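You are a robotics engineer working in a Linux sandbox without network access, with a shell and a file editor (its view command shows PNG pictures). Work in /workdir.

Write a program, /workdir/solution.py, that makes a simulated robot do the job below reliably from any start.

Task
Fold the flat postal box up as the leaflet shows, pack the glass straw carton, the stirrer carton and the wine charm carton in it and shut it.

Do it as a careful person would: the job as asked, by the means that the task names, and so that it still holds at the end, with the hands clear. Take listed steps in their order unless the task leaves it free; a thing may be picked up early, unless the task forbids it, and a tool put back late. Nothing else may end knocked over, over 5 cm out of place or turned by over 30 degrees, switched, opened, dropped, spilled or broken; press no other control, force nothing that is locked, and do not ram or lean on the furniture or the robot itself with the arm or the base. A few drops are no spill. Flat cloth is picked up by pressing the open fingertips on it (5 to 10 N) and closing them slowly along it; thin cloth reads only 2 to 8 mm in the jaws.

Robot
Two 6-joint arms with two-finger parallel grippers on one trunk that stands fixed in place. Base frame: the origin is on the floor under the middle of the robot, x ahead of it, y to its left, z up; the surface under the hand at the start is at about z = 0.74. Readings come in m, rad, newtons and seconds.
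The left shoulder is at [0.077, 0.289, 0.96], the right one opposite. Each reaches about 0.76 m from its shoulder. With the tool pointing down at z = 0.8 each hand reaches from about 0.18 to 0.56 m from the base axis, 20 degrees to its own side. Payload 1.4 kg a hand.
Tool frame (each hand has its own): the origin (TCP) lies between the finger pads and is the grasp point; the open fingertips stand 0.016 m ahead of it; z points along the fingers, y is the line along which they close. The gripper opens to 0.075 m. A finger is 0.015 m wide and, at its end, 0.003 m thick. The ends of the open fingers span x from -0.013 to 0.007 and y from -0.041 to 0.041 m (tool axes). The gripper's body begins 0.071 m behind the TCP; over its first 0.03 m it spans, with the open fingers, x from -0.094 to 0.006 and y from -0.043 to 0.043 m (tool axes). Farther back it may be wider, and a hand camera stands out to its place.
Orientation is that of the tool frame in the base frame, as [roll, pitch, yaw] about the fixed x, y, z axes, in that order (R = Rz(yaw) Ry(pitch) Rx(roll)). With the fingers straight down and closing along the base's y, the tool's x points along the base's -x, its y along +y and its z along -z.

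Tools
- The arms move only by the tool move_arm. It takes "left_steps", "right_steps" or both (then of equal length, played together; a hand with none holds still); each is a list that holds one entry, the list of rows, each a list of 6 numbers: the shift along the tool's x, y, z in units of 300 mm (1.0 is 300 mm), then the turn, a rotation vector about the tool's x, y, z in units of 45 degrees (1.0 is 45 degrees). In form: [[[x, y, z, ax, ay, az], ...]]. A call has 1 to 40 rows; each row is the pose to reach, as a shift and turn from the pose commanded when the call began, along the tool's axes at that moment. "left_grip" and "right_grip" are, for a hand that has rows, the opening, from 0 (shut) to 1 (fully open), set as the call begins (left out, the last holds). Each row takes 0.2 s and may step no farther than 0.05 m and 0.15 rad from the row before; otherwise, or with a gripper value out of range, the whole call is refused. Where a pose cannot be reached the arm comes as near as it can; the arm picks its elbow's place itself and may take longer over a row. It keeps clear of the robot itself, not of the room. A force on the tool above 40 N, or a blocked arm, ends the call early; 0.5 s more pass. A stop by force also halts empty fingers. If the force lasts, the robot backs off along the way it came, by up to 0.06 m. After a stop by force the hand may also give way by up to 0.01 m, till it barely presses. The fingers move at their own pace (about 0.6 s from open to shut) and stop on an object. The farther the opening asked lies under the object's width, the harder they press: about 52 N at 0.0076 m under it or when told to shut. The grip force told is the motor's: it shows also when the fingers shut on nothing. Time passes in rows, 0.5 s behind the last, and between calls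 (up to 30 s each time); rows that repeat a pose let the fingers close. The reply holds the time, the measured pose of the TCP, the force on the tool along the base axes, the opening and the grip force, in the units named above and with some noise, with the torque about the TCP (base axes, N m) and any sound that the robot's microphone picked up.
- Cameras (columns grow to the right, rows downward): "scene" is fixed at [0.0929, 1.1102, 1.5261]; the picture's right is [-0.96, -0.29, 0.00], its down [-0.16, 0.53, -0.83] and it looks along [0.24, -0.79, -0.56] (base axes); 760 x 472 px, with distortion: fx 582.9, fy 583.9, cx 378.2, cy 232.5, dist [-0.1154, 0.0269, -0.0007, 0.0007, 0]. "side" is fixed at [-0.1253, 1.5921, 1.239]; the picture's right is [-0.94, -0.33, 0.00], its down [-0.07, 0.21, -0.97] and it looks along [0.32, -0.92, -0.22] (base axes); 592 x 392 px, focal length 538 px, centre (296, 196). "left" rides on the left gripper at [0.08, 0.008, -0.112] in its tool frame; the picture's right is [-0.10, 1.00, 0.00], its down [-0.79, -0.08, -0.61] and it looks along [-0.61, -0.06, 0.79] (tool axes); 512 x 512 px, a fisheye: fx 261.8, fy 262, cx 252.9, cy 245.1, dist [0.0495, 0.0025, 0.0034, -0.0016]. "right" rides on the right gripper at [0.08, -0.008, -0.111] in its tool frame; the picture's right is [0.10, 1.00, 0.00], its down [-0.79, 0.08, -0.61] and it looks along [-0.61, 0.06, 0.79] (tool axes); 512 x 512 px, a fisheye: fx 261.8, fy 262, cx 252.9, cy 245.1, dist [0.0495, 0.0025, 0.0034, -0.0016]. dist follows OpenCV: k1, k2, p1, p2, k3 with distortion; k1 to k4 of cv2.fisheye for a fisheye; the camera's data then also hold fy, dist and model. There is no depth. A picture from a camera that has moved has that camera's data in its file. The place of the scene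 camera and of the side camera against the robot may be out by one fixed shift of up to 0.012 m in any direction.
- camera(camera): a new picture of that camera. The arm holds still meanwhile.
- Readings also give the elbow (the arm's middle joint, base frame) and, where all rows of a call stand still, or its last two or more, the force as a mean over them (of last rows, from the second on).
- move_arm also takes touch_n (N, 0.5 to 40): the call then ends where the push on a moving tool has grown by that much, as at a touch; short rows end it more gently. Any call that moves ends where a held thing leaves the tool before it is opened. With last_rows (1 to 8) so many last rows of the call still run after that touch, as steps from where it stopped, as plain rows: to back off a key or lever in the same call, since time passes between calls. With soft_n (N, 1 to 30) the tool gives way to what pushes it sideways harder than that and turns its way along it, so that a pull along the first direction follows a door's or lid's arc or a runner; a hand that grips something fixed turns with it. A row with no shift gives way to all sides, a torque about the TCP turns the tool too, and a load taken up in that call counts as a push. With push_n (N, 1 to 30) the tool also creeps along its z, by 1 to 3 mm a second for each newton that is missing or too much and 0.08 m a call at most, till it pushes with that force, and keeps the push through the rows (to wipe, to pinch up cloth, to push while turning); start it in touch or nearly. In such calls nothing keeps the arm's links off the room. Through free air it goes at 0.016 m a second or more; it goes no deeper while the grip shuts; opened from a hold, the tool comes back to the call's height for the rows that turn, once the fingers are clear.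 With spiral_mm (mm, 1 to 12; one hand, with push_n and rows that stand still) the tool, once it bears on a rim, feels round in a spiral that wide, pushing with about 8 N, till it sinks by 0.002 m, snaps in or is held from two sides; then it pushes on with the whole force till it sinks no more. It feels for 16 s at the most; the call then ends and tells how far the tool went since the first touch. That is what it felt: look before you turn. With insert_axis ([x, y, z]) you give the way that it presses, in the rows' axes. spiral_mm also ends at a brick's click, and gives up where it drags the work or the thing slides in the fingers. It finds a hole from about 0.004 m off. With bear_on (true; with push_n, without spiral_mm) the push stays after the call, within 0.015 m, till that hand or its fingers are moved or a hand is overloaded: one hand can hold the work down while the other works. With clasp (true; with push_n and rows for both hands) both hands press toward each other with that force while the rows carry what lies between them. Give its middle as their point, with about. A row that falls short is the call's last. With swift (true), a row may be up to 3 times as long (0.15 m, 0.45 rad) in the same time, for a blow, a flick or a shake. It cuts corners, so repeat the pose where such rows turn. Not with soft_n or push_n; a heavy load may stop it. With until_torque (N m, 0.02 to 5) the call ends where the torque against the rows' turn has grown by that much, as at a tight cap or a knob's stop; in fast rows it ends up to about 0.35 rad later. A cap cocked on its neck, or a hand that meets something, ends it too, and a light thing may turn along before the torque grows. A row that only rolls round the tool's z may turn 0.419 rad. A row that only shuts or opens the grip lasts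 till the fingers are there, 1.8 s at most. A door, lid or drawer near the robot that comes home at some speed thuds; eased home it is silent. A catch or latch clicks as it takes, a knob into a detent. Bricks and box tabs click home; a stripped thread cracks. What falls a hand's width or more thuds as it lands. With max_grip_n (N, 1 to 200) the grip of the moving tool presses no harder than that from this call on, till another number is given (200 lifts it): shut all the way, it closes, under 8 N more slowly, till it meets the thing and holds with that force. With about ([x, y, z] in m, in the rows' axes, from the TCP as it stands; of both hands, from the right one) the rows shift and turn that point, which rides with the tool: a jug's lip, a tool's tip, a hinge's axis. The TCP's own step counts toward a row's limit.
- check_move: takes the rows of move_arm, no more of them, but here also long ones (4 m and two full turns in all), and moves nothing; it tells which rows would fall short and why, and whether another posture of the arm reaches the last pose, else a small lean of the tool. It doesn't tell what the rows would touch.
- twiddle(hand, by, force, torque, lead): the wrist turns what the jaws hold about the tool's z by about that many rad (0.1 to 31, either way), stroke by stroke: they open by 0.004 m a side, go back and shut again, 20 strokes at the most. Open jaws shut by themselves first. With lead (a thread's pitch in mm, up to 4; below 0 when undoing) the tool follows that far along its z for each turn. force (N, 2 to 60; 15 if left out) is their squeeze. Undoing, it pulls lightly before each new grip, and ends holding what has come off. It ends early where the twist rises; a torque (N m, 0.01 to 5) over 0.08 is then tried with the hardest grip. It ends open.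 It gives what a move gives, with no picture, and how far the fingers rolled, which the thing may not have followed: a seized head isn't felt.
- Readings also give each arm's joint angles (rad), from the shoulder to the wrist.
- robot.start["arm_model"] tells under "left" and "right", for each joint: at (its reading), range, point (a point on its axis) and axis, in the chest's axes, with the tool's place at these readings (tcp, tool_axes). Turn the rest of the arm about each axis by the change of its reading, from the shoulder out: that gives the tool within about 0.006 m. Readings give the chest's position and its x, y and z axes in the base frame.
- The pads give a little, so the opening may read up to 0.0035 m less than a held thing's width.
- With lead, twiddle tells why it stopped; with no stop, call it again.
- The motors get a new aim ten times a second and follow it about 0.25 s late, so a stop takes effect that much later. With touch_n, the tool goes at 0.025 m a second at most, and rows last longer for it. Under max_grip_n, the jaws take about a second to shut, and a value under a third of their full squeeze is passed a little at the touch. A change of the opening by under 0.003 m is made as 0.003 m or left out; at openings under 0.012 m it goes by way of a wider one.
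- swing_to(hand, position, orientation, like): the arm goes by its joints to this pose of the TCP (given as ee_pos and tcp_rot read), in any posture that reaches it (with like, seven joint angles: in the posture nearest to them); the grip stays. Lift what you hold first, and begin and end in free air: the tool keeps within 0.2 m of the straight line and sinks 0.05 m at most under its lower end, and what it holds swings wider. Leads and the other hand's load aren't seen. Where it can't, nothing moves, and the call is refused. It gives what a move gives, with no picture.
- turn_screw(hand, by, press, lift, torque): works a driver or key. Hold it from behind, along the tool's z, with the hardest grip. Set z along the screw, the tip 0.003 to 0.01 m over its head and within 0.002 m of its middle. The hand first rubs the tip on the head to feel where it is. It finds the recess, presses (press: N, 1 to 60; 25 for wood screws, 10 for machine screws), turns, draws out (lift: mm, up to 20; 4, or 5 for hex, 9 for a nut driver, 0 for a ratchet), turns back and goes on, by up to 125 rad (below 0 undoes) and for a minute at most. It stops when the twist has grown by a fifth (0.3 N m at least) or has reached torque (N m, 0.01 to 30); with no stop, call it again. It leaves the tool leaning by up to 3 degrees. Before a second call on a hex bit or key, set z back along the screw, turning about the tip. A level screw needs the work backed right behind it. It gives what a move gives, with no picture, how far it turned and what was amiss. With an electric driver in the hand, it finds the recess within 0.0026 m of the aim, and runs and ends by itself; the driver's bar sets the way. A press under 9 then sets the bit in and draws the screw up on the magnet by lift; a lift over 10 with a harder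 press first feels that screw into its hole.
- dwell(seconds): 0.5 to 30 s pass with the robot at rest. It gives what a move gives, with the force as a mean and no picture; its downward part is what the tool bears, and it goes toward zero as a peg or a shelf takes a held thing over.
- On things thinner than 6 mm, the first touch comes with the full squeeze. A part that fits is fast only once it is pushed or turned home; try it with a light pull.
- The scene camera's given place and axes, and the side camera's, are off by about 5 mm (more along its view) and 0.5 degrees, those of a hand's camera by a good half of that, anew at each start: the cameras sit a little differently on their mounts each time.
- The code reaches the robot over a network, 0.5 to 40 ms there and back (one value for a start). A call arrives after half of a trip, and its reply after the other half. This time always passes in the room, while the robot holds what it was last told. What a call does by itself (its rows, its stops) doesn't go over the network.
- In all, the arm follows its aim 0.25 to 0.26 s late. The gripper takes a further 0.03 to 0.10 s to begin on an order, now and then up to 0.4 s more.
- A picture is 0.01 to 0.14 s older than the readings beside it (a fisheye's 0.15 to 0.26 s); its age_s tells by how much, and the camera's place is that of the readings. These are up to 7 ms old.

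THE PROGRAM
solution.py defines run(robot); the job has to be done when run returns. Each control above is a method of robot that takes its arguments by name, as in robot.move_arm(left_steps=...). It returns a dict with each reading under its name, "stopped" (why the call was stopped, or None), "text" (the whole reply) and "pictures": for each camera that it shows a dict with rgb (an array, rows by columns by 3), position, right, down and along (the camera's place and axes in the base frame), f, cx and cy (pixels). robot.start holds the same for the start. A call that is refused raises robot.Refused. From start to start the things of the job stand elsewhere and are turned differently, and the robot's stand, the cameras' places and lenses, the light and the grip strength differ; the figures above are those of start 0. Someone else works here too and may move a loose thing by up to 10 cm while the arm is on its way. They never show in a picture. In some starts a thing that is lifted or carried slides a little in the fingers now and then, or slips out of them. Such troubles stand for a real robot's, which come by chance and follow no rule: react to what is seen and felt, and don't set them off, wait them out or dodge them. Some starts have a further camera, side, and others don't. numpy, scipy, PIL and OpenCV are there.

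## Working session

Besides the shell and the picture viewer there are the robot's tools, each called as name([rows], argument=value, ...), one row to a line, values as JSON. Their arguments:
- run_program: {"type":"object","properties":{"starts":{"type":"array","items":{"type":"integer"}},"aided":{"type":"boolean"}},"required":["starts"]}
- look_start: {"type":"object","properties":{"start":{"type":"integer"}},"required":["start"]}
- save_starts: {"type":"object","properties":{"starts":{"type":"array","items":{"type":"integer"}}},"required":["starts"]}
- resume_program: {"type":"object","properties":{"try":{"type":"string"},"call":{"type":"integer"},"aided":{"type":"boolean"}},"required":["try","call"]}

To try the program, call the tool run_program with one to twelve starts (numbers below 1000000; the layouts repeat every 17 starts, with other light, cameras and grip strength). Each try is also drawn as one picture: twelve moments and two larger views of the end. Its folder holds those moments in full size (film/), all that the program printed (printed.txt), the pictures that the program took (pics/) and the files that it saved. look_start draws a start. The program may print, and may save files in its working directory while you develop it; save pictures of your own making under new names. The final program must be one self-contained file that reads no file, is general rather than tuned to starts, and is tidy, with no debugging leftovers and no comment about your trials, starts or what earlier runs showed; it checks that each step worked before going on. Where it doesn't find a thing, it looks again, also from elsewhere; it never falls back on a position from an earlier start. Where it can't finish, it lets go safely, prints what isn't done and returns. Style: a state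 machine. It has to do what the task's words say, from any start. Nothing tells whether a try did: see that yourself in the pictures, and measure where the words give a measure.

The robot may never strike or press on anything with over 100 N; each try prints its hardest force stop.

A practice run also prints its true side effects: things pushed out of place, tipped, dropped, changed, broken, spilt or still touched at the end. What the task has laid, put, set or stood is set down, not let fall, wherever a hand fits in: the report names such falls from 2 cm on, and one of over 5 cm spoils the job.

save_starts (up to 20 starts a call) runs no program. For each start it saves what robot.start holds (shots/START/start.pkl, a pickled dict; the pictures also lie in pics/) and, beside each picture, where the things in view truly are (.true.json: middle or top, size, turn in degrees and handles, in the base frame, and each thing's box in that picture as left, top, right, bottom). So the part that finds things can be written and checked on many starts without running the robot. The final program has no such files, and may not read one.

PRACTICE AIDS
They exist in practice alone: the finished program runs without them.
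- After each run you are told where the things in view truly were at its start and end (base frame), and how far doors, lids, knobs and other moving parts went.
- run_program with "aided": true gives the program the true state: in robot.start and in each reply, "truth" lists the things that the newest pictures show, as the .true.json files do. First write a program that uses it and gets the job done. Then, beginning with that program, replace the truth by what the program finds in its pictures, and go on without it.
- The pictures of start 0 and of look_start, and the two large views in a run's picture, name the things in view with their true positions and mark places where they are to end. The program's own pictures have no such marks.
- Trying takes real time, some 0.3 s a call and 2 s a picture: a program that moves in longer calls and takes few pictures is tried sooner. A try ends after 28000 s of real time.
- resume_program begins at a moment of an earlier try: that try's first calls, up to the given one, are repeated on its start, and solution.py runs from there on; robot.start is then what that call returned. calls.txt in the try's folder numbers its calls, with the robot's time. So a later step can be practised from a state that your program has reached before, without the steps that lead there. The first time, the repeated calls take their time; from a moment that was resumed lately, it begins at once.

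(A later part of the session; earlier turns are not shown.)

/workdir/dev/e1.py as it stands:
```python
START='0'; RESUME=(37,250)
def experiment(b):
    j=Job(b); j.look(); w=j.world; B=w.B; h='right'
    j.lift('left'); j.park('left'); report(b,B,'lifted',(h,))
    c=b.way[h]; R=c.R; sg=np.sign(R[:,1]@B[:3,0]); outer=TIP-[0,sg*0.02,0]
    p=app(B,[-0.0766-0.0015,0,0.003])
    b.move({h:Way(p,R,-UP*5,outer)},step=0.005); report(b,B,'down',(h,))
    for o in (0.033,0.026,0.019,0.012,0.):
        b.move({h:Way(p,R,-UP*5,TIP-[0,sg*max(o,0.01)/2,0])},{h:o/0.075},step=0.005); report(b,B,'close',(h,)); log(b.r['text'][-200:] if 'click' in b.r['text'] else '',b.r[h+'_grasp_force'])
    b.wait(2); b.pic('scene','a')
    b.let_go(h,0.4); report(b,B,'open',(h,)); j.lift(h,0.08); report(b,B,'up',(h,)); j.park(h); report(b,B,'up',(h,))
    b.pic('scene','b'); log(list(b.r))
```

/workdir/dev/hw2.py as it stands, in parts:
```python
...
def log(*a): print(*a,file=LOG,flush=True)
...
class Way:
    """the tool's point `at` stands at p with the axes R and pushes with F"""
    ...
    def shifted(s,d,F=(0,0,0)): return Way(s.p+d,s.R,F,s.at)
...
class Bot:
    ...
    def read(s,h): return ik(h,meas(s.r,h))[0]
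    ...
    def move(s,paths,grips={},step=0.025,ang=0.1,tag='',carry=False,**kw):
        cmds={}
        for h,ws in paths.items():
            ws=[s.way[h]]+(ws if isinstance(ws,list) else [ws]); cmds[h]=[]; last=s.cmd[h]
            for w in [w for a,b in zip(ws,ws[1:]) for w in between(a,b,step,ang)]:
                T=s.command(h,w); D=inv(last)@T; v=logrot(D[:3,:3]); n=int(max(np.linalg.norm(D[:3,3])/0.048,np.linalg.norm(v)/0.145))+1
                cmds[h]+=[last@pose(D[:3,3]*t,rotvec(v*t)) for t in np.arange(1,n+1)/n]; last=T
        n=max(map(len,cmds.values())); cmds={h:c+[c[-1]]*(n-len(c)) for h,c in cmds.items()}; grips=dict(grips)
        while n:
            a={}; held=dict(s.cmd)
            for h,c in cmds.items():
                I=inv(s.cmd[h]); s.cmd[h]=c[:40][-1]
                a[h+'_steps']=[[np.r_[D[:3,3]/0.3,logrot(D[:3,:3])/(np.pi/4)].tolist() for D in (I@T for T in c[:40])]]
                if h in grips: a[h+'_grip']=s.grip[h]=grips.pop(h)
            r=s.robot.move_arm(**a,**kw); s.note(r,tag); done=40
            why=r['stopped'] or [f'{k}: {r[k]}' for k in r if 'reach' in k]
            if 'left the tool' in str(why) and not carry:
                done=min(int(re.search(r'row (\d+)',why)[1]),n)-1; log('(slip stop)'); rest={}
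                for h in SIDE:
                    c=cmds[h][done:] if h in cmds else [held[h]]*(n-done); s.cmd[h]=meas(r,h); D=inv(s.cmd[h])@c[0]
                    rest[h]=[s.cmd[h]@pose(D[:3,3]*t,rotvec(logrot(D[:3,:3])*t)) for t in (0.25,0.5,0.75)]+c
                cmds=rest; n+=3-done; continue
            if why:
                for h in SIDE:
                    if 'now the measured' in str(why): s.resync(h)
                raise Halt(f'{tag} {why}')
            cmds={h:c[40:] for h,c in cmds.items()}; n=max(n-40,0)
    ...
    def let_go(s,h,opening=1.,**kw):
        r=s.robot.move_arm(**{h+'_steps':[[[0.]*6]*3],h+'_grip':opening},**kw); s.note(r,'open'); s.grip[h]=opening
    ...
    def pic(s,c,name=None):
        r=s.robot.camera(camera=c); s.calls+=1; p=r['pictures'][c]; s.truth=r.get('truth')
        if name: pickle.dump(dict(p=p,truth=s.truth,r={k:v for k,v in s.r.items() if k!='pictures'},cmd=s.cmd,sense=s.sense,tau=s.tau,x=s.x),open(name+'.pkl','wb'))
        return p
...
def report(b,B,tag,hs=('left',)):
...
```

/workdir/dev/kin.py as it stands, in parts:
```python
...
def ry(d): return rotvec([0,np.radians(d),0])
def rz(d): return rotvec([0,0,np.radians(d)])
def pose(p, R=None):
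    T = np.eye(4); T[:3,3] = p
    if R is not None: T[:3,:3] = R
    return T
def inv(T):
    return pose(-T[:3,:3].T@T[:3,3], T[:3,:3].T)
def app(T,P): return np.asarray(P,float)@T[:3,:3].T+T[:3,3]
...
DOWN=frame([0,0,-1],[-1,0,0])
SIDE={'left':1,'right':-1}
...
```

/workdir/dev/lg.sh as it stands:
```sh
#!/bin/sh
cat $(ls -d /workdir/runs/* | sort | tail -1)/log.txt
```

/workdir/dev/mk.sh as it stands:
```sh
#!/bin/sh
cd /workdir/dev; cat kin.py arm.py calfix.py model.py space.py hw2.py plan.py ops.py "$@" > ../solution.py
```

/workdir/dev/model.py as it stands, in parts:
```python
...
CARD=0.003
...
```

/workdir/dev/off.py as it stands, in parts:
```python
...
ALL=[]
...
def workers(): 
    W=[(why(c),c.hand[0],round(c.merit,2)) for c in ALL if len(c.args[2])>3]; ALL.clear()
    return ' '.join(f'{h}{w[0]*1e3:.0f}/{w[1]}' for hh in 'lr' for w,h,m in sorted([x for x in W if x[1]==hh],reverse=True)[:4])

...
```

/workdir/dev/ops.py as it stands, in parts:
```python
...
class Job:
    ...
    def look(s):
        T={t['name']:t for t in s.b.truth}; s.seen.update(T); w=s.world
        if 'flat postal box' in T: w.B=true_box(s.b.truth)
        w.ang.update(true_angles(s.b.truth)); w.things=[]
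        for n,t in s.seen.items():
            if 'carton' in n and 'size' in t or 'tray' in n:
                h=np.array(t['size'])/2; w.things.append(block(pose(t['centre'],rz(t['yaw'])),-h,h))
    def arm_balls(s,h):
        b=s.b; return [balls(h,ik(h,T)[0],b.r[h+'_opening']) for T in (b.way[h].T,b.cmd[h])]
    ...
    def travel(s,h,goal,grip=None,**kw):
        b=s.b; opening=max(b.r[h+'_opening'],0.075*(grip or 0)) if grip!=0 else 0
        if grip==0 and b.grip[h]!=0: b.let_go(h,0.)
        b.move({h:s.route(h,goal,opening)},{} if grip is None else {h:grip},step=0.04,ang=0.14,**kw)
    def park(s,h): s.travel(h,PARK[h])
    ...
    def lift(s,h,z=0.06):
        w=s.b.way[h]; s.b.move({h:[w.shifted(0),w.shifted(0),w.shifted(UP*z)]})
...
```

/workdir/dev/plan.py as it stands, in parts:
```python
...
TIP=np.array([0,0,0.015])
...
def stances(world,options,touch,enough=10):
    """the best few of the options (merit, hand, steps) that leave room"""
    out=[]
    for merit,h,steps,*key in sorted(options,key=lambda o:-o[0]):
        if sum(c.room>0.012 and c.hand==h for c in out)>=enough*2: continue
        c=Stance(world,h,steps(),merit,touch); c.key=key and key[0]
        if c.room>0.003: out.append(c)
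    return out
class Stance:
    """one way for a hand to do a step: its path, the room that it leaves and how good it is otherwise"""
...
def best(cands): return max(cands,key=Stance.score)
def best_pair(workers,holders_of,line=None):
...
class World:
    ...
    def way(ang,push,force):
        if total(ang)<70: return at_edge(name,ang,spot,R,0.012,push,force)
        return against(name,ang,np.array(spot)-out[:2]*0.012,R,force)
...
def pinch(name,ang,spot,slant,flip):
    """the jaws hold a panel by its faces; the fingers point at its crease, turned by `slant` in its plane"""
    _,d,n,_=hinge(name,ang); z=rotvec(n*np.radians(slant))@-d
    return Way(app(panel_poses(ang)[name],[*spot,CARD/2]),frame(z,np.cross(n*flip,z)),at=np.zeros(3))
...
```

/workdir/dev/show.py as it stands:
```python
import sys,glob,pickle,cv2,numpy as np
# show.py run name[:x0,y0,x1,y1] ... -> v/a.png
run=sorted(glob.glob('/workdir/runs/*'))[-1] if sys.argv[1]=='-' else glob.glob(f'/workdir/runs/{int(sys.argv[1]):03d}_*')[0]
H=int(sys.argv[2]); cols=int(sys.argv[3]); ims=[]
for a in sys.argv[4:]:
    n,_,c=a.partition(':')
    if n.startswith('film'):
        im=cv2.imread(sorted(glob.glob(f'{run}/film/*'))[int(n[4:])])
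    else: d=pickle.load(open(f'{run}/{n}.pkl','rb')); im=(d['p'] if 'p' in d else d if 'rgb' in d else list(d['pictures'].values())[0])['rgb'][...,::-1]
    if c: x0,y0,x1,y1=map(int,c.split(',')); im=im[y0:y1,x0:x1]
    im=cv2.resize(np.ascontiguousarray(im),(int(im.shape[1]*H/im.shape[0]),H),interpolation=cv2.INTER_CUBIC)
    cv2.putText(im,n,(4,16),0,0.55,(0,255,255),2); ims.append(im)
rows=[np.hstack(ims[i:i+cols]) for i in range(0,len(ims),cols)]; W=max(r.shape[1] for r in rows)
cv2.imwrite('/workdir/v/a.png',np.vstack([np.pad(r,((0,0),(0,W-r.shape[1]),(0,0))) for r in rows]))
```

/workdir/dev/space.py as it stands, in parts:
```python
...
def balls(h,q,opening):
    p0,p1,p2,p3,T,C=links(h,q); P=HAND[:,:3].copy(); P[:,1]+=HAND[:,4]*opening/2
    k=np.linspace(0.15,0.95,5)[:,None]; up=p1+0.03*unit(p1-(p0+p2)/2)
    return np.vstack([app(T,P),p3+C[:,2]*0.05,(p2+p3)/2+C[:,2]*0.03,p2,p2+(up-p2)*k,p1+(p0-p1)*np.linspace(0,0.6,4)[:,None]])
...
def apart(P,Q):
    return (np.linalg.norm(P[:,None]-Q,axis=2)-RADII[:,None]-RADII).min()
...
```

resume_program(try="037_start0", call=250, aided=true)

```text
start 0: the program ran to its end; ended at 498 s after 2 calls; force stops 0; side effects: postal box front is still touched; postal box inner is still touched; picture: runs/039_start0/film.png
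truly, at the start (base frame, m): flat postal box middle [0.393, 0.166, 0.741], turned -92.0 degrees; glass straw carton middle [0.25, -0.158, 0.753], turned 71.0 degrees; flat postal box inside top [0.395, 0.166, 0.743], turned -92.0 degrees; stirrer carton middle [0.319, -0.185, 0.753], turned 68.0 degrees; wine charm carton middle [0.387, -0.213, 0.754], turned 65.0 degrees; white order tray middle [0.319, -0.185, 0.746], turned 68.0 degrees; flat postal box front wall middle [0.29, 0.169, 0.741], turned to -0.0 degrees (shut 90.0, open 0.0); flat postal box wall top middle [0.26, 0.17, 0.741], turned to -0.0 degrees (shut 90.0, open 0.0); flat postal box right front ear middle [0.287, 0.041, 0.741], turned to -0.0 degrees (shut 90.0, open 0.0); flat postal box inner wall middle [0.231, 0.171, 0.741], turned to 0.0 degrees (shut 90.0, open 0.0); flat postal box right side middle [0.39, 0.038, 0.741], turned to 0.0 degrees (shut 90.0, open 0.0); flat postal box left front ear middle [0.295, 0.297, 0.741], turned to -0.0 degrees (shut 90.0, open 0.0); flat postal box back wall middle [0.497, 0.162, 0.741], turned to -0.0 degrees (shut 90.0, open 0.0); flat postal box left side middle [0.397, 0.294, 0.741], turned to 0.0 degrees (shut 90.0, open 0.0); flat postal box right back ear middle [0.492, 0.035, 0.741], turned to 0.0 degrees (shut 90.0, open 0.0); flat postal box left back ear middle [0.5, 0.29, 0.741], turned to 0.0 degrees (shut 90.0, open 0.0)
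truly, at the end (base frame, m): flat postal box middle [0.403, 0.203, 0.741], turned -5.0 degrees; glass straw carton middle [0.25, -0.158, 0.753], turned 71.0 degrees; flat postal box inside top [0.403, 0.205, 0.743], turned -5.0 degrees; stirrer carton middle [0.319, -0.185, 0.753], turned 68.0 degrees; wine charm carton middle [0.387, -0.213, 0.754], turned 65.0 degrees; flat postal box inner wall middle [0.398, 0.147, 0.781], turned to 102.5 degrees (shut 90.0, open 0.0); flat postal box front wall middle [0.396, 0.126, 0.768], turned to 88.5 degrees (shut 90.0, open 0.0); flat postal box wall top middle [0.397, 0.127, 0.797], turned to 36.3 degrees (shut 90.0, open 0.0); flat postal box left front ear middle [0.323, 0.136, 0.77], turned to 89.4 degrees (shut 90.0, open 0.0); flat postal box back wall middle [0.412, 0.306, 0.741], turned to -0.0 degrees (shut 90.0, open 0.0); flat postal box right back ear middle [0.485, 0.276, 0.77], turned to 77.0 degrees (shut 90.0, open 0.0); flat postal box left back ear middle [0.335, 0.288, 0.77], turned to 79.4 degrees (shut 90.0, open 0.0); flat postal box left side middle [0.3, 0.212, 0.768], turned to 85.1 degrees (shut 90.0, open 0.0); flat postal box right side middle [0.506, 0.194, 0.768], turned to 85.1 degrees (shut 90.0, open 0.0); flat postal box lid middle [0.421, 0.403, 0.741], turned to 0.0 degrees (shut 90.0, open 0.0); flat postal box right lid wing middle [0.538, 0.396, 0.742], turned to 0.2 degrees (shut 90.0, open 0.0)
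truly, parts that move: flat postal box front wall turns from 90 (shut) to 0 (open) degrees: -0 at the start, -0 to 89.5 on the way, 88.5 at the end; flat postal box wall top turns from 90 (shut) to 0 (open) degrees: -0 at the start, -0 to 37.5 on the way, 36.3 at the end; flat postal box right front ear turns from 90 (shut) to 0 (open) degrees: -0 at the start, -0 to -0 on the way, -0 at the end; flat postal box inner wall turns from 90 (shut) to 0 (open) degrees: 0 at the start, 0 to 102.5 on the way, 102.5 at the end; flat postal box right side turns from 90 (shut) to 0 (open) degrees: 0 at the start, 0 to 85.1 on the way, 85.1 at the end; flat postal box left front ear turns from 90 (shut) to 0 (open) degrees: -0 at the start, -0 to 90.7 on the way, 89.4 at the end; flat postal box back wall turns from 90 (shut) to 0 (open) degrees: -0 at the start, -0 to 0.1 on the way, -0 at the end; flat postal box left side turns from 90 (shut) to 0 (open) degrees: 0 at the start, 0 to 85.1 on the way, 85.1 at the end
```

```bash
/workdir/dev/lg.sh; cd /workdir/dev;  python3 show.py - 400 2 a:230,130,530,380 b:230,130,530,380
```

```text
(slip stop)
HALT  ['right hand out of reach, approached as far as the arm can: row 4 (row 4: the arm would meet the other arm; short by 0.003 m and 0.0 rad)']
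calls 252Traceback (most recent call last):
  File "/workdir/dev/show.py", line 9, in <module>
    else: d=pickle.load(open(f'{run}/{n}.pkl','rb')); im=(d['p'] if 'p' in d else d if 'rgb' in d else list(d['pictures'].values())[0])['rgb'][...,::-1]
                        ~~~~^^^^^^^^^^^^^^^^^^^^^^^
FileNotFoundError: [Errno 2] No such file or directory: '/workdir/runs/039_start0/a.pkl'
```

```bash
cd /workdir/dev; python3 - <<'EOF'
s=open('hw2.py').read()
s=s.replace("""            why=r['stopped'] or [f'{k}: {r[k]}' for k in r if 'reach' in k]
""","""            why=r['stopped'] or [f'{k}: {r[k]}' for k in r if 'reach' in k]
            if why and not r['stopped']:
                log('(',str(why)[-110:],')')
                if all(float(d)<0.02 and float(t)<0.12 for d,t in re.findall(r'short by ([\\d.]+) m and ([\\d.]+) rad',str(why))): why=None
""")
open('hw2.py','w').write(s)
EOF
sed -i "s/j.lift('left'); j.park('left');/j.lift('left',0.015); j.park('left');/" e1.py; ./mk.sh e1.py
```

```text
(no output)
```

resume_program(try="037_start0", call=250, aided=true)

```text
start 0: the program ran to its end; ended at 522 s after 17 calls; force stops 0; side effects: postal box front is still touched; postal box inner is still touched; picture: runs/040_start0/film.png
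truly, at the start (base frame, m): flat postal box middle [0.393, 0.166, 0.741], turned -92.0 degrees; glass straw carton middle [0.25, -0.158, 0.753], turned 71.0 degrees; flat postal box inside top [0.395, 0.166, 0.743], turned -92.0 degrees; stirrer carton middle [0.319, -0.185, 0.753], turned 68.0 degrees; wine charm carton middle [0.387, -0.213, 0.754], turned 65.0 degrees; white order tray middle [0.319, -0.185, 0.746], turned 68.0 degrees; flat postal box front wall middle [0.29, 0.169, 0.741], turned to -0.0 degrees (shut 90.0, open 0.0); flat postal box wall top middle [0.26, 0.17, 0.741], turned to -0.0 degrees (shut 90.0, open 0.0); flat postal box right front ear middle [0.287, 0.041, 0.741], turned to -0.0 degrees (shut 90.0, open 0.0); flat postal box inner wall middle [0.231, 0.171, 0.741], turned to 0.0 degrees (shut 90.0, open 0.0); flat postal box right side middle [0.39, 0.038, 0.741], turned to 0.0 degrees (shut 90.0, open 0.0); flat postal box left front ear middle [0.295, 0.297, 0.741], turned to -0.0 degrees (shut 90.0, open 0.0); flat postal box back wall middle [0.497, 0.162, 0.741], turned to -0.0 degrees (shut 90.0, open 0.0); flat postal box left side middle [0.397, 0.294, 0.741], turned to 0.0 degrees (shut 90.0, open 0.0); flat postal box right back ear middle [0.492, 0.035, 0.741], turned to 0.0 degrees (shut 90.0, open 0.0); flat postal box left back ear middle [0.5, 0.29, 0.741], turned to 0.0 degrees (shut 90.0, open 0.0)
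truly, at the end (base frame, m): flat postal box middle [0.325, -0.166, 0.928], turned -1.0 degrees; glass straw carton middle [0.25, -0.158, 0.753], turned 71.0 degrees; flat postal box inside top [0.325, -0.164, 0.929], turned -1.0 degrees; stirrer carton middle [0.319, -0.185, 0.753], turned 68.0 degrees; wine charm carton middle [0.387, -0.213, 0.754], turned 65.0 degrees; flat postal box front wall middle [0.332, -0.224, 0.986], turned to 88.9 degrees (shut 90.0, open 0.0); flat postal box inner wall middle [0.332, -0.207, 0.987], turned to 114.4 degrees (shut 90.0, open 0.0); flat postal box wall top middle [0.335, -0.209, 1.011], turned to 41.5 degrees (shut 90.0, open 0.0); flat postal box left front ear middle [0.259, -0.219, 0.995], turned to 89.5 degrees (shut 90.0, open 0.0); flat postal box right side middle [0.43, -0.156, 0.938], turned to 88.1 degrees (shut 90.0, open 0.0); flat postal box left side middle [0.227, -0.153, 0.966], turned to 88.1 degrees (shut 90.0, open 0.0); flat postal box left back ear middle [0.252, -0.082, 0.927], turned to 78.6 degrees (shut 90.0, open 0.0); flat postal box right back ear middle [0.398, -0.084, 0.907], turned to 76.2 degrees (shut 90.0, open 0.0); flat postal box back wall middle [0.32, -0.074, 0.882], turned to -0.9 degrees (shut 90.0, open 0.0); white order tray middle [0.319, -0.185, 0.746], turned 68.0 degrees; flat postal box lid middle [0.316, 0.013, 0.837], turned to -0.2 degrees (shut 90.0, open 0.0)
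truly, parts that move: flat postal box front wall turns from 90 (shut) to 0 (open) degrees: -0 at the start, -0 to 90.6 on the way, 88.9 at the end; flat postal box wall top turns from 90 (shut) to 0 (open) degrees: -0 at the start, -0 to 57.9 on the way, 41.5 at the end; flat postal box right front ear turns from 90 (shut) to 0 (open) degrees: -0 at the start, -0 to -0 on the way, -0 at the end; flat postal box inner wall turns from 90 (shut) to 0 (open) degrees: 0 at the start, 0 to 123.2 on the way, 114.4 at the end; flat postal box right side turns from 90 (shut) to 0 (open) degrees: 0 at the start, 0 to 88.1 on the way, 88.1 at the end; flat postal box left front ear turns from 90 (shut) to 0 (open) degrees: -0 at the start, -0 to 90.7 on the way, 89.5 at the end; flat postal box back wall turns from 90 (shut) to 0 (open) degrees: -0 at the start, -1.3 to 0.1 on the way, -0.9 at the end; flat postal box left side turns from 90 (shut) to 0 (open) degrees: 0 at the start, 0 to 88.1 on the way, 88.1 at the end
```

```bash
/workdir/dev/lg.sh; cd /workdir/dev;  python3 show.py - 400 2 a:230,130,530,380 b:230,130,530,380
```

```text
(slip stop)
lifted t=502 | r (-31 4 7) e(8 4 5) F(2 -0 -4) g40 | box 9 4 1 -0 0 F=88 T=36 I=103 L=85 R=85 lf=89 lb=79 rb=77
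down t=503 | r (-71 2 6) e(7 2 3) F(-2 0 -5) g40 | box 9 4 1 -0 0 F=88 T=36 I=103 L=85 R=85 lf=89 lb=79 rb=77
close t=504 | r (-69 3 5) e(10 3 2) F(-2 -0 -6) g34 | box 10 4 2 -0 0 F=90 T=29 I=117 L=86 R=86 lf=90 lb=79 rb=77
 12.2
close t=505 | r (-68 3 6) e(10 3 3) F(-2 -0 -5) g27 | box 11 5 2 -0 0 F=90 T=37 I=120 L=86 R=86 lf=90 lb=79 rb=77
 9.9
(slip stop)
(slip stop)
close t=510 | r (-69 2 6) e(9 2 3) F(-2 1 -4) g18 | box 11 4 2 -0 0 F=90 T=45 I=122 L=87 R=87 lf=90 lb=79 rb=76
 3.3
close t=510 | r (-68 2 6) e(10 2 3) F(-2 0 -4) g12 | box 11 4 1 -0 0 F=90 T=52 I=123 L=88 R=88 lf=90 lb=79 rb=76
 22.4
close t=511 | r (-69 1 6) e(9 1 3) F(-2 0 -5) g8 | box 11 4 4 1 2 F=91 T=57 I=123 L=88 R=88 lf=90 lb=79 rb=76 B=-1
 51.4
open t=515 | r (-73 1 6) e(6 1 3) F(-1 0 -4) g30 | box 7 3 1 1 0 F=90 T=50 I=118 L=88 R=88 lf=90 lb=79 rb=76
up t=518 | r (-84 3 74) e(-5 3 -9) F(1 -1 2) g28 | box -15 4 55 -0 8 F=89 T=41 I=115 L=88 R=88 lf=90 lb=79 rb=76 B=-1
up t=522 | r (-420 39 228) e(-1 -1 -2) F(0 1 2) g28 | box -367 50 188 4 28 F=89 T=42 I=114 L=88 R=88 lf=90 lb=79 rb=76 B=-1
['stopped', 'text', 'time', 'left_ee_pos', 'left_tcp_rot', 'left_contact_force', 'left_torque', 'left_opening', 'left_grasp_force', 'left_joint angles', 'left_elbow', 'right_ee_pos', 'right_tcp_rot', 'right_contact_force', 'right_torque', 'right_opening', 'right_grasp_force', 'right_joint angles', 'right_elbow', "right joints allow a turn about the tool's z of", 'chest position', 'chest axes', 'truth', 'pictures']
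calls 267
```

```bash
cd /workdir/dev; cat >> plan.py <<'EOF'
def top_presses(world,h,others):
    """a fingertip on the top of the front wall, clear of the hand that holds the wall shut"""
    out=[]
    for v,az,tilt,roll in product((-0.075,-0.05,0.05,0.075),range(0,360,45),(0,20,35),(0,90,180,270)):
        R=rz(az)@ry(-tilt)@rz(roll-az)@DOWN
        if tilt==0 and az: continue
        c=Stance(world,h,[(Way([-0.0725,v,0.058],R),0,{'F':90,'T':90,'I':90})],-tilt/100-abs(v)*3-0.3*(roll%180>0),('F','T','I','lf','rf'))
        if c.room>0: c.room=min(c.room,min(apart(c.balls[0],Q) for Q in others)-0.02); out.append(c)
    return best(out)
EOF
cat > e1.py <<'EOF'
START='0'; RESUME=(37,250)
def experiment(b):
    j=Job(b); j.look(); w=j.world; B=w.B; h='right'; k='left'
    c=b.way[h]; R=c.R; sg=np.sign(R[:,1]@B[:3,0]); outer=TIP-[0,sg*0.02,0]
    p=app(B,[-0.0766-0.0015,0,0.003])
    b.move({h:Way(p,R,-UP*5,outer)},step=0.005); report(b,B,'down',(h,))
    j.lift(k,0.015); report(b,B,'lifted',(h,))
    for o in (0.030,0.02,0.012):
        b.move({h:Way(p,R,-UP*5,TIP-[0,sg*max(o,0.01)/2,0])},{h:o/0.075},step=0.005); report(b,B,'close',(h,)); log(b.r['text'][-200:] if 'click' in b.r['text'] else '',b.r[h+'_grasp_force'])
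    j.look(); c=top_presses(w,k,j.arm_balls(h)); log(c.room,c.ways[0].R[:,2]@B[:3,:3],app(inv(B),c.ways[0].p)); t=c.ways[0]
    j.travel(k,t.shifted(UP*0.025)); b.move({k:[t.shifted(UP*0.008),t.shifted(UP*0.003),t.shifted(0,-UP*3)]}); log('call',b.calls)
    for f in (8,14,20,26):
        b.move({k:t.shifted(0,-UP*f)}); report(b,B,'press',SIDE); log('CLICK' if 'click' in b.r['text'] else '',b.r[h+'_grasp_force'])
    b.let_go(h,0.); report(b,B,'clamp',SIDE); log('CLICK' if 'click' in b.r['text'] else '',b.r[h+'_grasp_force'])
    b.pic('scene','a')
    b.let_go(h,0.6); report(b,B,'open',(h,)); j.lift(k,0.02); report(b,B,'up',(h,)); j.park(k); b.let_go(h,1.); j.lift(h,0.08); report(b,B,'up',(h,))
    b.pic('scene','b')
EOF
./mk.sh e1.py
```

```text
(no output)
```

resume_program(try="037_start0", call=250, aided=true)

```text
start 0: the program ran to its end; ended at 534 s after 22 calls; force stops 0; side effects: none; picture: runs/041_start0/film.png
truly, at the start (base frame, m): flat postal box middle [0.393, 0.166, 0.741], turned -92.0 degrees; glass straw carton middle [0.25, -0.158, 0.753], turned 71.0 degrees; flat postal box inside top [0.395, 0.166, 0.743], turned -92.0 degrees; stirrer carton middle [0.319, -0.185, 0.753], turned 68.0 degrees; wine charm carton middle [0.387, -0.213, 0.754], turned 65.0 degrees; white order tray middle [0.319, -0.185, 0.746], turned 68.0 degrees; flat postal box front wall middle [0.29, 0.169, 0.741], turned to -0.0 degrees (shut 90.0, open 0.0); flat postal box wall top middle [0.26, 0.17, 0.741], turned to -0.0 degrees (shut 90.0, open 0.0); flat postal box right front ear middle [0.287, 0.041, 0.741], turned to -0.0 degrees (shut 90.0, open 0.0); flat postal box inner wall middle [0.231, 0.171, 0.741], turned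 to 0.0 degrees (shut 90.0, open 0.0); flat postal box right side middle [0.39, 0.038, 0.741], turned to 0.0 degrees (shut 90.0, open 0.0); flat postal box left front ear middle [0.295, 0.297, 0.741], turned to -0.0 degrees (shut 90.0, open 0.0); flat postal box back wall middle [0.497, 0.162, 0.741], turned to -0.0 degrees (shut 90.0, open 0.0); flat postal box left side middle [0.397, 0.294, 0.741], turned to 0.0 degrees (shut 90.0, open 0.0); flat postal box right back ear middle [0.492, 0.035, 0.741], turned to 0.0 degrees (shut 90.0, open 0.0); flat postal box left back ear middle [0.5, 0.29, 0.741], turned to 0.0 degrees (shut 90.0, open 0.0)
truly, at the end (base frame, m): flat postal box middle [0.409, 0.208, 0.741], turned -5.0 degrees; glass straw carton middle [0.25, -0.158, 0.753], turned 71.0 degrees; flat postal box inside top [0.409, 0.21, 0.743], turned -5.0 degrees; stirrer carton middle [0.319, -0.185, 0.753], turned 68.0 degrees; wine charm carton middle [0.387, -0.213, 0.754], turned 65.0 degrees; flat postal box wall top middle [0.403, 0.135, 0.795], turned to 80.7 degrees (shut 90.0, open 0.0); flat postal box front wall middle [0.402, 0.132, 0.768], turned to 89.5 degrees (shut 90.0, open 0.0); flat postal box inner wall middle [0.403, 0.139, 0.77], turned to 98.4 degrees (shut 90.0, open 0.0); flat postal box left front ear middle [0.33, 0.142, 0.769], turned to 89.6 degrees (shut 90.0, open 0.0); flat postal box left side middle [0.308, 0.217, 0.768], turned to 88.9 degrees (shut 90.0, open 0.0); flat postal box right side middle [0.511, 0.199, 0.768], turned to 88.9 degrees (shut 90.0, open 0.0); flat postal box left back ear middle [0.343, 0.293, 0.769], turned to 78.9 degrees (shut 90.0, open 0.0); flat postal box right back ear middle [0.49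, 0.281, 0.769], turned to 76.5 degrees (shut 90.0, open 0.0); flat postal box back wall middle [0.419, 0.311, 0.741], turned to -0.0 degrees (shut 90.0, open 0.0); flat postal box left lid wing middle [0.311, 0.423, 0.742], turned to 0.0 degrees (shut 90.0, open 0.0); flat postal box lid middle [0.427, 0.409, 0.741], turned to 0.0 degrees (shut 90.0, open 0.0)
truly, parts that move: flat postal box front wall turns from 90 (shut) to 0 (open) degrees: -0 at the start, -0 to 90.5 on the way, 89.5 at the end; flat postal box wall top turns from 90 (shut) to 0 (open) degrees: -0 at the start, -0 to 80.8 on the way, 80.7 at the end; flat postal box right front ear turns from 90 (shut) to 0 (open) degrees: -0 at the start, -0 to -0 on the way, -0 at the end; flat postal box inner wall turns from 90 (shut) to 0 (open) degrees: 0 at the start, 0 to 123.2 on the way, 98.4 at the end; flat postal box right side turns from 90 (shut) to 0 (open) degrees: 0 at the start, 0 to 88.9 on the way, 88.9 at the end; flat postal box left front ear turns from 90 (shut) to 0 (open) degrees: -0 at the start, -0 to 90.7 on the way, 89.6 at the end; flat postal box back wall turns from 90 (shut) to 0 (open) degrees: -0 at the start, -0.9 to 0.1 on the way, -0 at the end; flat postal box left side turns from 90 (shut) to 0 (open) degrees: 0 at the start, 0 to 88.9 on the way, 88.9 at the end
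```

```bash
/workdir/dev/lg.sh | sed 's/lb=7. rb=7.//'; cd /workdir/dev;  python3 show.py - 400 2 a:230,130,530,380 b:230,130,530,380
```

```text
(slip stop)
down t=496 | r (-79 -0 7) e(-1 -0 4) F(1 -1 -8) g40 | box -1 -0 1 -0 0 F=88 T=38 I=101 L=85 R=85 lf=89 lb=80 rb=77
(slip stop)
lifted t=500 | r (-80 -1 7) e(-1 -1 4) F(1 -1 -8) g40 | box -1 -0 1 -0 0 F=88 T=38 I=101 L=85 R=85 lf=89 
close t=501 | r (-74 -1 6) e(4 -1 3) F(-1 0 -6) g31 | box 4 -1 1 -0 0 F=89 T=38 I=114 L=86 R=86 lf=90 
 5.2
close t=502 | r (-71 -1 7) e(7 -1 4) F(-1 1 -6) g22 | box 5 -1 1 -0 0 F=90 T=41 I=121 L=87 R=87 lf=90 
 13.2
close t=502 | r (-70 -1 6) e(8 -1 3) F(-2 1 -5) g14 | box 7 -1 2 -0 0 F=90 T=49 I=123 L=87 R=87 lf=90 
 14.3
0.006469221166958396 [-0.2404  0.2432 -0.9397] [-0.066  -0.0754  0.058 ]
call 260
press t=516 | l (-66 -73 58) e(0 3 0) F(-1 -1 -8) g0 | r (-71 -1 6) e(7 -1 3) F(-2 1 -4) g13 | box 7 -1 2 -0 0 F=90 T=55 I=120 L=88 R=88 lf=90 
 5.4
press t=518 | l (-66 -72 58) e(1 3 -0) F(-1 -1 -14) g0 | r (-71 -1 6) e(7 -1 3) F(-2 1 -4) g13 | box 7 -1 2 -0 0 F=90 T=56 I=119 L=88 R=88 lf=90 
 5.2
press t=519 | l (-64 -73 56) e(2 3 -2) F(-1 -1 -20) g0 | r (-71 -1 6) e(7 -1 3) F(-2 1 -4) g12 | box 7 -1 1 -0 0 F=90 T=69 I=108 L=88 R=88 lf=90 
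 3.3
press t=520 | l (-63 -72 55) e(3 4 -3) F(-1 -1 -25) g0 | r (-71 -1 6) e(7 -1 3) F(-2 1 -4) g12 | box 7 -1 1 -0 0 F=90 T=69 I=108 L=88 R=88 lf=90 
 3.4
clamp t=521 | l (-63 -71 54) e(3 4 -4) F(-1 -1 -26) g0 | r (-73 -1 6) e(5 -1 3) F(-1 1 -5) g8 | box 7 -1 2 -0 1 F=90 T=70 I=110 L=88 R=88 lf=90  B=-1
 51.9
open t=522 | r (-85 0 7) e(-7 0 4) F(3 -2 -7) g45 | box 7 -1 1 -0 0 F=90 T=81 I=98 L=89 R=89 lf=90  heard:click, click
up t=526 | r (-85 1 7) e(-7 1 4) F(3 -2 -7) g45 | box 7 -1 1 -0 0 F=90 T=81 I=98 L=89 R=89 lf=90 
up t=534 | r (-80 -1 76) e(-2 -1 -7) F(0 1 2) g75 | box 14 -1 1 -0 0 F=90 T=81 I=98 L=89 R=89 lf=90 
calls 272
```

```bash
cd /workdir/dev; cat >> plan.py <<'EOF'
SHUT={'F':90,'T':85,'I':95,'L':89,'R':89,'lf':90,'rf':90,'lb':80,'rb':80}
def wall_grip(wall,along,slant,flip):
    """the jaws on a wall of the box"""
    if wall=='F': return pinch('F',SHUT,(-0.112,along),slant,flip).shifted(np.array([0.0033,0,0]))
    return pinch(wall,SHUT,(along,0.138 if wall=='L' else -0.138),slant,flip)
def wall_holders(world,h,states,walls='FLR'):
    out=[]
    for wall,along,slant,flip in product(walls,(0,-0.04,0.04),(0,-20,20,-40,40),(1,-1)):
        w=wall_grip(wall,along,slant,flip)
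        c=Stance(world,h,[(w.shifted(-w.R[:,2]*0.05),0.04,{}),(w,0.04,{})]+[(w,0.008,a) for a in states],-abs(slant)/150-abs(along)*3-0.2*(wall!='F'),('F','T','I','lf','rf') if wall=='F' else (wall,))
        if c.room>0: c.balls=c.balls[-1:]; c.force=0; out.append(c)
    return out
def tipped(B,angle):
    p=np.array([0.0766,0,CARD/2]); R=ry(angle)
    return B@pose(p-R@p,R)
def tips(world):
    """take the box by its front wall and tip it over on its back wall"""
    out=[]
    for h,v,slant,flip in product(SIDE,(0,-0.04,0.04),(0,-20,20,-40,40),(1,-1)):
        w=wall_grip('F',v,slant,flip); touch=('F','T','I','lf','rf')
        a=Stance(world,h,[(w.shifted(-w.R[:,2]*0.05),0.04,{}),(w,0.04,{})],-abs(v)*3-abs(slant)/150,touch); a.top=0
        for angle in range(15,91,15):
            c=Stance(World(tipped(world.B,angle),{**world.ang,'B':angle},world.things),h,[(w,0.008,{})],0,touch)
            if min(a.room,c.room)<0.008: break
            a.ways+=c.ways; a.top=angle; a.merit+=0.4
        out.append(a)
    return best(out)
def wing_turns(world,name):
    """pinch a wing of the lid by its front end and turn it in about its crease"""
    s=1 if name=='lw' else -1; rest=world.ang.get(name,0)
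    def steps(lid,slant,flip,start,top):
        way=lambda b,a:pinch(name,{'B':b,'D':0,name:a},(0.248,s*0.128),-s*(90-slant),flip)
        first=pinch(name,{**world.ang,name:start},(0.248,s*0.128),-s*(90-slant),flip); last=way(lid,top*0.6); done={'B':lid,'D':0,name:top*0.6}
        yield first.shifted(-first.R[:,2]*0.04),0.045,{}
        yield first,0.045,{}
        for a in np.linspace(start,top,8): yield way(lid,a),0.003,{'B':lid,'D':0,name:a}
        yield last,0.026,done
        yield last.shifted(-last.R[:,2]*0.04),0.026,done
    options=[(-abs(slant-25)/100+(top-152)/40-lag/100,h,partial(steps,lid,slant,flip,rest+lag,top))
             for h in SIDE for lid in {max(world.ang['B'],55),70,88} for top in (152,120,90) if top>rest+50 for lag in (0,18) for slant in (10,25,40) for flip in (1,-1)]
    return best_pair(stances(world,options,(name,'P','D')),lambda h:wall_holders(world,h,[{'B':88}]))
def flap_turns(world):
    """pinch the flap and turn it in about its crease while the lid leans back"""
    rest=world.ang.get('P',0)
    def steps(v,slant,flip,lid,top):
        way=lambda ang:pinch('P',ang,(0.311,v),slant,flip); first=way(world.ang); b=world.ang['B']
        yield first.shifted(-first.R[:,2]*0.04),0.04,{}
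        yield first,0.04,{}
        for t in np.linspace(0,1,8):
            ang={'B':b+(lid-b)*t,'D':0,'P':rest+(top-rest)*t}; yield way(ang),0.003,ang
    options=[(-abs(slant)/100+(top-150)/40+lid/200,h,partial(steps,v,slant,flip,lid,top))
             for h in SIDE for lid in (5,20,40,55) for top in (150,135,120) for v in (0,) for slant in (0,-25,25,-50,50) for flip in (1,-1)]
    return best_pair(stances(world,options,('P',)),lambda h:wall_holders(world,h,[{'B':60}]))
EOF
cat > t1.py <<'EOF'
from off import *
import time,sys
def show(n,r):
    (p,top)=r
    return f'{n}:{top:4.1f}{p[0].hand[0]}' if p else f'{n}:  -- '
for c in eval(sys.argv[1]):
  for a in (-90,-45,0,45,90,135,180):
    B=pose([*c,0.74],rz(a)); t=time.time(); o=[]
    k=tips(World(B,SHUT)); o.append(f'tip {k.top:2d}{k.hand[0]}')
    for e in ('lw','rw'): o.append(show(e,wing_turns(World(B,{**SHUT,'B':54}),e)))
    o.append(show('P',flap_turns(World(B,{**SHUT,'B':54,'lw':90,'rw':90}))))
    ALL.clear()
    print(c,f'{a:4d}',' '.join(o),flush=True)
EOF
python3 t1.py "((0.36,0.12),(0.44,0.12),(0.50,0.12))" > /tmp/a.txt & python3 t1.py "((0.36,0.22),(0.44,0.22),(0.50,0.22))" > /tmp/b.txt; wait; paste /tmp/a.txt /tmp/b.txt
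```

```text
(0.36, 0.12)  -90 tip 45l lw:  --  rw: 0.2r P: 1.3r	(0.36, 0.22)  -90 tip 60l lw:  --  rw: 0.2r P: 1.0r
(0.36, 0.12)  -45 tip 75r lw:  --  rw: 0.3r P: 1.0r	(0.36, 0.22)  -45 tip 30l lw:  --  rw:-0.1r P: 1.0r
(0.36, 0.12)    0 tip 30l lw:  --  rw:  --  P:  -- 	(0.36, 0.22)    0 tip 30l lw:  --  rw:  --  P:  -- 
(0.36, 0.12)   45 tip 60l lw: 0.7l rw:  --  P: 0.9l	(0.36, 0.22)   45 tip 45l lw:-0.1l rw:  --  P:  -- 
(0.36, 0.12)   90 tip 75l lw: 0.4l rw:  --  P: 1.4l	(0.36, 0.22)   90 tip 75l lw:-0.0l rw:  --  P: 0.9l
(0.36, 0.12)  135 tip 75l lw:  --  rw: 1.1l P: 0.9l	(0.36, 0.22)  135 tip 75l lw:  --  rw: 0.5l P: 0.8l
(0.36, 0.12)  180 tip 60l lw:  --  rw:  --  P:  -- 	(0.36, 0.22)  180 tip 60l lw:  --  rw:  --  P:  -- 
(0.44, 0.12)  -90 tip 60l lw:  --  rw: 1.0r P: 1.3r	(0.44, 0.22)  -90 tip 75l lw:  --  rw: 0.7r P: 0.9r
(0.44, 0.12)  -45 tip 90r lw:  --  rw: 0.1r P: 1.0r	(0.44, 0.22)  -45 tip 90r lw:  --  rw:  --  P:  -- 
(0.44, 0.12)    0 tip 30l lw:  --  rw:  --  P:  -- 	(0.44, 0.22)    0 tip 15l lw:  --  rw:  --  P:  -- 
(0.44, 0.12)   45 tip 60l lw: 0.4l rw:  --  P:  -- 	(0.44, 0.22)   45 tip 45l lw:  --  rw:  --  P:  -- 
(0.44, 0.12)   90 tip 75l lw: 0.5l rw:  --  P: 1.3l	(0.44, 0.22)   90 tip 75l lw: 0.2l rw:  --  P: 1.0l
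(0.44, 0.12)  135 tip 75l lw:  --  rw: 0.7l P: 1.0l	(0.44, 0.22)  135 tip 75l lw:  --  rw: 0.5l P: 1.0l
(0.44, 0.12)  180 tip 75l lw: 0.3r rw: 0.2l P: 1.2r	(0.44, 0.22)  180 tip 75l lw: 0.1r rw:  --  P: 0.6r
(0.5, 0.12)  -90 tip 60l lw:  --  rw:-0.1r P: 1.0r	(0.5, 0.22)  -90 tip 75l lw:  --  rw:-0.0r P: 0.9r
(0.5, 0.12)  -45 tip 90r lw:  --  rw:  --  P:  -- 	(0.5, 0.22)  -45 tip 30l lw:  --  rw:  --  P:  -- 
(0.5, 0.12)    0 tip 15l lw:  --  rw:  --  P:  -- 	(0.5, 0.22)    0 tip 15l lw:  --  rw:  --  P:  -- 
(0.5, 0.12)   45 tip 60l lw:-0.1l rw:  --  P:  -- 	(0.5, 0.22)   45 tip 45l lw:  --  rw:  --  P:  -- 
(0.5, 0.12)   90 tip 90l lw: 0.3l rw:  --  P: 1.2l	(0.5, 0.22)   90 tip 90l lw:-0.3l rw:  --  P: 0.4l
(0.5, 0.12)  135 tip 75r lw: 0.6l rw: 0.5l P: 1.0l	(0.5, 0.22)  135 tip 75l lw: 0.0l rw:-0.1l P: 0.4l
(0.5, 0.12)  180 tip 75l lw:-0.5r rw:  --  P: 0.3r	(0.5, 0.22)  180 tip  0l lw:  --  rw:  --  P: 0.0r
```

```bash
cd /workdir/dev; sed -i "s/for lid in {max(world.ang\['B'\],55),70,88} for top in (152,120,90) if top>rest+50 for lag in (0,18) for slant in (10,25,40)/for lid in (35,50,65,85) for top in (152,120,90) if top>rest+70 or top==152 for lag in (0,18) for slant in (0,15,30)/; s/options=\[(-abs(slant-25)\/100+(top-152)/options=[(-abs(slant-20)\/100+(top-152)/" plan.py
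cat > t1.py <<'EOF'
from off import *
import time,sys
def show(n,r):
    (p,top)=r
    return f'{n}:{top:4.1f}{p[0].hand[0]}' if p else f'{n}:  -- '
for c in eval(sys.argv[1]):
  for a in (60,85,110,135,160,180):
    B=pose([*c,0.74],rz(a)); t=time.time(); o=[]
    for e in ('lw','rw'):
      for r in (0,50): ALL.clear(); o.append(show(e,wing_turns(World(B,{**SHUT,'B':45,e:r}),e)))
    ALL.clear()
    print(c,f'{a:4d}',' '.join(o),flush=True)
EOF
python3 t1.py "((0.36,0.12),(0.42,0.12),(0.48,0.12))" > /tmp/a.txt & python3 t1.py "((0.36,0.22),(0.42,0.22),(0.48,0.22))" > /tmp/b.txt; wait; paste /tmp/a.txt /tmp/b.txt
```

```text
(0.36, 0.12)   60 lw: 0.6l lw:  --  rw:  --  rw:  -- 	(0.36, 0.22)   60 lw:  --  lw:  --  rw:  --  rw:  -- 
(0.36, 0.12)   85 lw: 0.3l lw:  --  rw:  --  rw:  -- 	(0.36, 0.22)   85 lw:-0.1l lw:  --  rw:  --  rw:  -- 
(0.36, 0.12)  110 lw:  --  lw:  --  rw: 0.2l rw:  -- 	(0.36, 0.22)  110 lw:  --  lw:  --  rw:  --  rw:  -- 
(0.36, 0.12)  135 lw:  --  lw:  --  rw: 1.0l rw:  -- 	(0.36, 0.22)  135 lw:  --  lw:  --  rw: 0.5l rw:  -- 
(0.36, 0.12)  160 lw:  --  lw:  --  rw: 0.2l rw:  -- 	(0.36, 0.22)  160 lw:  --  lw:  --  rw: 0.0l rw:  -- 
(0.36, 0.12)  180 lw:  --  lw:  --  rw:  --  rw:  -- 	(0.36, 0.22)  180 lw:  --  lw:  --  rw:  --  rw:  -- 
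(0.42, 0.12)   60 lw: 0.5l lw:  --  rw:  --  rw:  -- 	(0.42, 0.22)   60 lw:  --  lw:  --  rw:  --  rw:  -- 
(0.42, 0.12)   85 lw: 0.3l lw:  --  rw:  --  rw:  -- 	(0.42, 0.22)   85 lw: 0.0l lw:  --  rw:  --  rw:  -- 
(0.42, 0.12)  110 lw:-0.6l lw:  --  rw: 0.2l rw:  -- 	(0.42, 0.22)  110 lw:-0.2l lw:  --  rw:  --  rw:  -- 
(0.42, 0.12)  135 lw:  --  lw:  --  rw: 0.9l rw:  -- 	(0.42, 0.22)  135 lw:  --  lw:  --  rw: 0.4l rw:  -- 
(0.42, 0.12)  160 lw:  --  lw:  --  rw: 0.8l rw:  -- 	(0.42, 0.22)  160 lw:  --  lw:  --  rw: 0.8l rw:  -- 
(0.42, 0.12)  180 lw:  --  lw:  --  rw:  --  rw:  -- 	(0.42, 0.22)  180 lw:  --  lw:  --  rw:  --  rw:  -- 
(0.48, 0.12)   60 lw:-0.5l lw:  --  rw:  --  rw:  -- 	(0.48, 0.22)   60 lw:  --  lw:  --  rw:  --  rw:  -- 
(0.48, 0.12)   85 lw: 0.4l lw:  --  rw:  --  rw:  -- 	(0.48, 0.22)   85 lw:-0.1l lw:  --  rw:  --  rw:  -- 
(0.48, 0.12)  110 lw:-0.5l lw:  --  rw:-0.2l rw:  -- 	(0.48, 0.22)  110 lw: 0.1l lw:  --  rw:  --  rw:  -- 
(0.48, 0.12)  135 lw:  --  lw:  --  rw: 0.8l rw:  -- 	(0.48, 0.22)  135 lw:  --  lw:  --  rw: 0.0l rw:  -- 
(0.48, 0.12)  160 lw:  --  lw:  --  rw: 0.8l rw:  -- 	(0.48, 0.22)  160 lw:  --  lw:  --  rw:  --  rw:  -- 
(0.48, 0.12)  180 lw: 0.0r lw:  --  rw:  --  rw:  -- 	(0.48, 0.22)  180 lw:-0.4r lw:  --  rw:  --  rw:  -- 
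```

```bash
cd /workdir/dev; cat > t2.py <<'EOF'
from off import *
for c,a,e in (((0.42,0.12),85,'lw'),((0.42,0.12),135,'rw'),((0.42,0.12),160,'lw')):
    ALL.clear(); r=wing_turns(World(pose([*c,0.74],rz(a)),{**SHUT,'B':45,e:50}),e); print(e,r[1],workers())
EOF
python3 t2.py
```

```text
lw -99 l-4/P7:b34 l-4/P7:b34 l-4/P3:b31 l-4/P3:b31 r-185/ik0:Jreach r-193/ik0:Jreach r-203/ik9:Jreach r-203/ik9:Jreach
rw -99 l-3/P9:b34 l-3/P9:b34 l-3/P9:b34 l-4/P8:b34 r-266/ik0:Jreach r-266/ik0:Jreach r-266/ik0:Jreach r-269/ik0:Jreach
lw -99 l-7/P9:b36 l-7/P9:b36 l-7/P9:b36 l-7/P9:b36 r-21/ik9:J6 r-24/ik0:J6 r-24/ik0:J6 r-24/ik0:J6
```

```bash
cd /workdir/dev; python3 - <<'EOF'
s=open('plan.py').read()
s=s.replace("(0.248,s*0.128)","(0.254,s*0.128)").replace("0.003,{'B':lid,'D':0,name:a}","0.003,{'B':lid,'D':0,'P':-25,name:a}")
open('plan.py','w').write(s)
EOF
python3 t2.py
python3 t1.py "((0.36,0.12),(0.42,0.12),(0.48,0.12))" > /tmp/a.txt & python3 t1.py "((0.36,0.22),(0.42,0.22),(0.48,0.22))" > /tmp/b.txt; wait; paste /tmp/a.txt /tmp/b.txt
```

```text
lw 1.0394178617822358 l4/ik9:J4 l4/ik9:J4 l3/P1:b31 l2/ik9:J6 r-190/ik0:Jreach r-198/ik0:Jreach r-206/ik9:Jreach r-206/ik9:Jreach
rw 1.2976064990526033 l13/P9:b34 l13/P9:b34 l13/P9:b34 l10/P9:b34 r-269/ik0:Jreach r-269/ik0:Jreach r-269/ik0:Jreach r-272/ik0:Jreach
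lw 0.9842731657192475 l13/P9:b36 l13/P9:b36 l8/slab1 l8/slab1 r-23/slab1 r-25/ik0:J6 r-25/ik0:J6 r-25/ik0:J6
(0.36, 0.12)   60 lw: 0.9l lw: 1.3l rw:  --  rw:  -- 	(0.36, 0.22)   60 lw:  --  lw:  --  rw:  --  rw:  -- 
(0.36, 0.12)   85 lw: 1.2l lw: 1.4l rw:  --  rw:  -- 	(0.36, 0.22)   85 lw: 0.8l lw: 1.0l rw:  --  rw:  -- 
(0.36, 0.12)  110 lw:  --  lw:  --  rw: 0.9l rw: 1.1l	(0.36, 0.22)  110 lw:  --  lw:  --  rw:  --  rw: 1.0l
(0.36, 0.12)  135 lw:  --  lw:  --  rw: 1.3l rw: 1.4l	(0.36, 0.22)  135 lw:  --  lw:  --  rw: 1.0l rw: 1.1l
(0.36, 0.12)  160 lw:  --  lw:  --  rw: 1.0l rw: 1.4l	(0.36, 0.22)  160 lw:  --  lw:  --  rw: 0.8l rw: 1.2l
(0.36, 0.12)  180 lw:  --  lw:  --  rw:  --  rw:  -- 	(0.36, 0.22)  180 lw:  --  lw:  --  rw:  --  rw:  -- 
(0.42, 0.12)   60 lw: 0.6l lw:  --  rw:  --  rw:  -- 	(0.42, 0.22)   60 lw:  --  lw:  --  rw:  --  rw:  -- 
(0.42, 0.12)   85 lw: 1.0l lw: 1.0l rw:  --  rw:  -- 	(0.42, 0.22)   85 lw: 0.5l lw:  --  rw:  --  rw:  -- 
(0.42, 0.12)  110 lw:-0.4l lw: 1.4l rw: 0.9l rw: 1.1l	(0.42, 0.22)  110 lw: 0.1l lw: 0.9l rw:  --  rw: 0.6l
(0.42, 0.12)  135 lw:  --  lw: 1.0l rw: 1.2l rw: 1.3l	(0.42, 0.22)  135 lw:  --  lw: 0.9l rw: 1.0l rw: 1.1l
(0.42, 0.12)  160 lw:  --  lw: 1.0l rw: 1.2l rw: 1.2l	(0.42, 0.22)  160 lw:  --  lw: 1.0l rw: 1.2l rw: 1.2l
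(0.42, 0.12)  180 lw:  --  lw: 1.0r rw:  --  rw: 1.2l	(0.42, 0.22)  180 lw:  --  lw:  --  rw:  --  rw:  -- 
(0.48, 0.12)   60 lw:-0.5l lw:  --  rw:  --  rw:  -- 	(0.48, 0.22)   60 lw:  --  lw:  --  rw:  --  rw:  -- 
(0.48, 0.12)   85 lw: 0.6l lw:  --  rw:  --  rw:  -- 	(0.48, 0.22)   85 lw:-0.0l lw:  --  rw:  --  rw:  -- 
(0.48, 0.12)  110 lw:-0.3l lw: 1.3l rw:  --  rw: 1.0l	(0.48, 0.22)  110 lw: 0.3l lw: 1.0l rw:  --  rw:  -- 
(0.48, 0.12)  135 lw:  --  lw: 1.2l rw: 1.1l rw: 1.2l	(0.48, 0.22)  135 lw:  --  lw: 1.2l rw: 0.6l rw: 1.1l
(0.48, 0.12)  160 lw:  --  lw: 1.1l rw: 1.2l rw: 1.2l	(0.48, 0.22)  160 lw:  --  lw:  --  rw:  --  rw:  -- 
(0.48, 0.12)  180 lw:-0.0r lw: 0.8r rw:  --  rw:  -- 	(0.48, 0.22)  180 lw:-0.2r lw:  --  rw:  --  rw:  -- 
```

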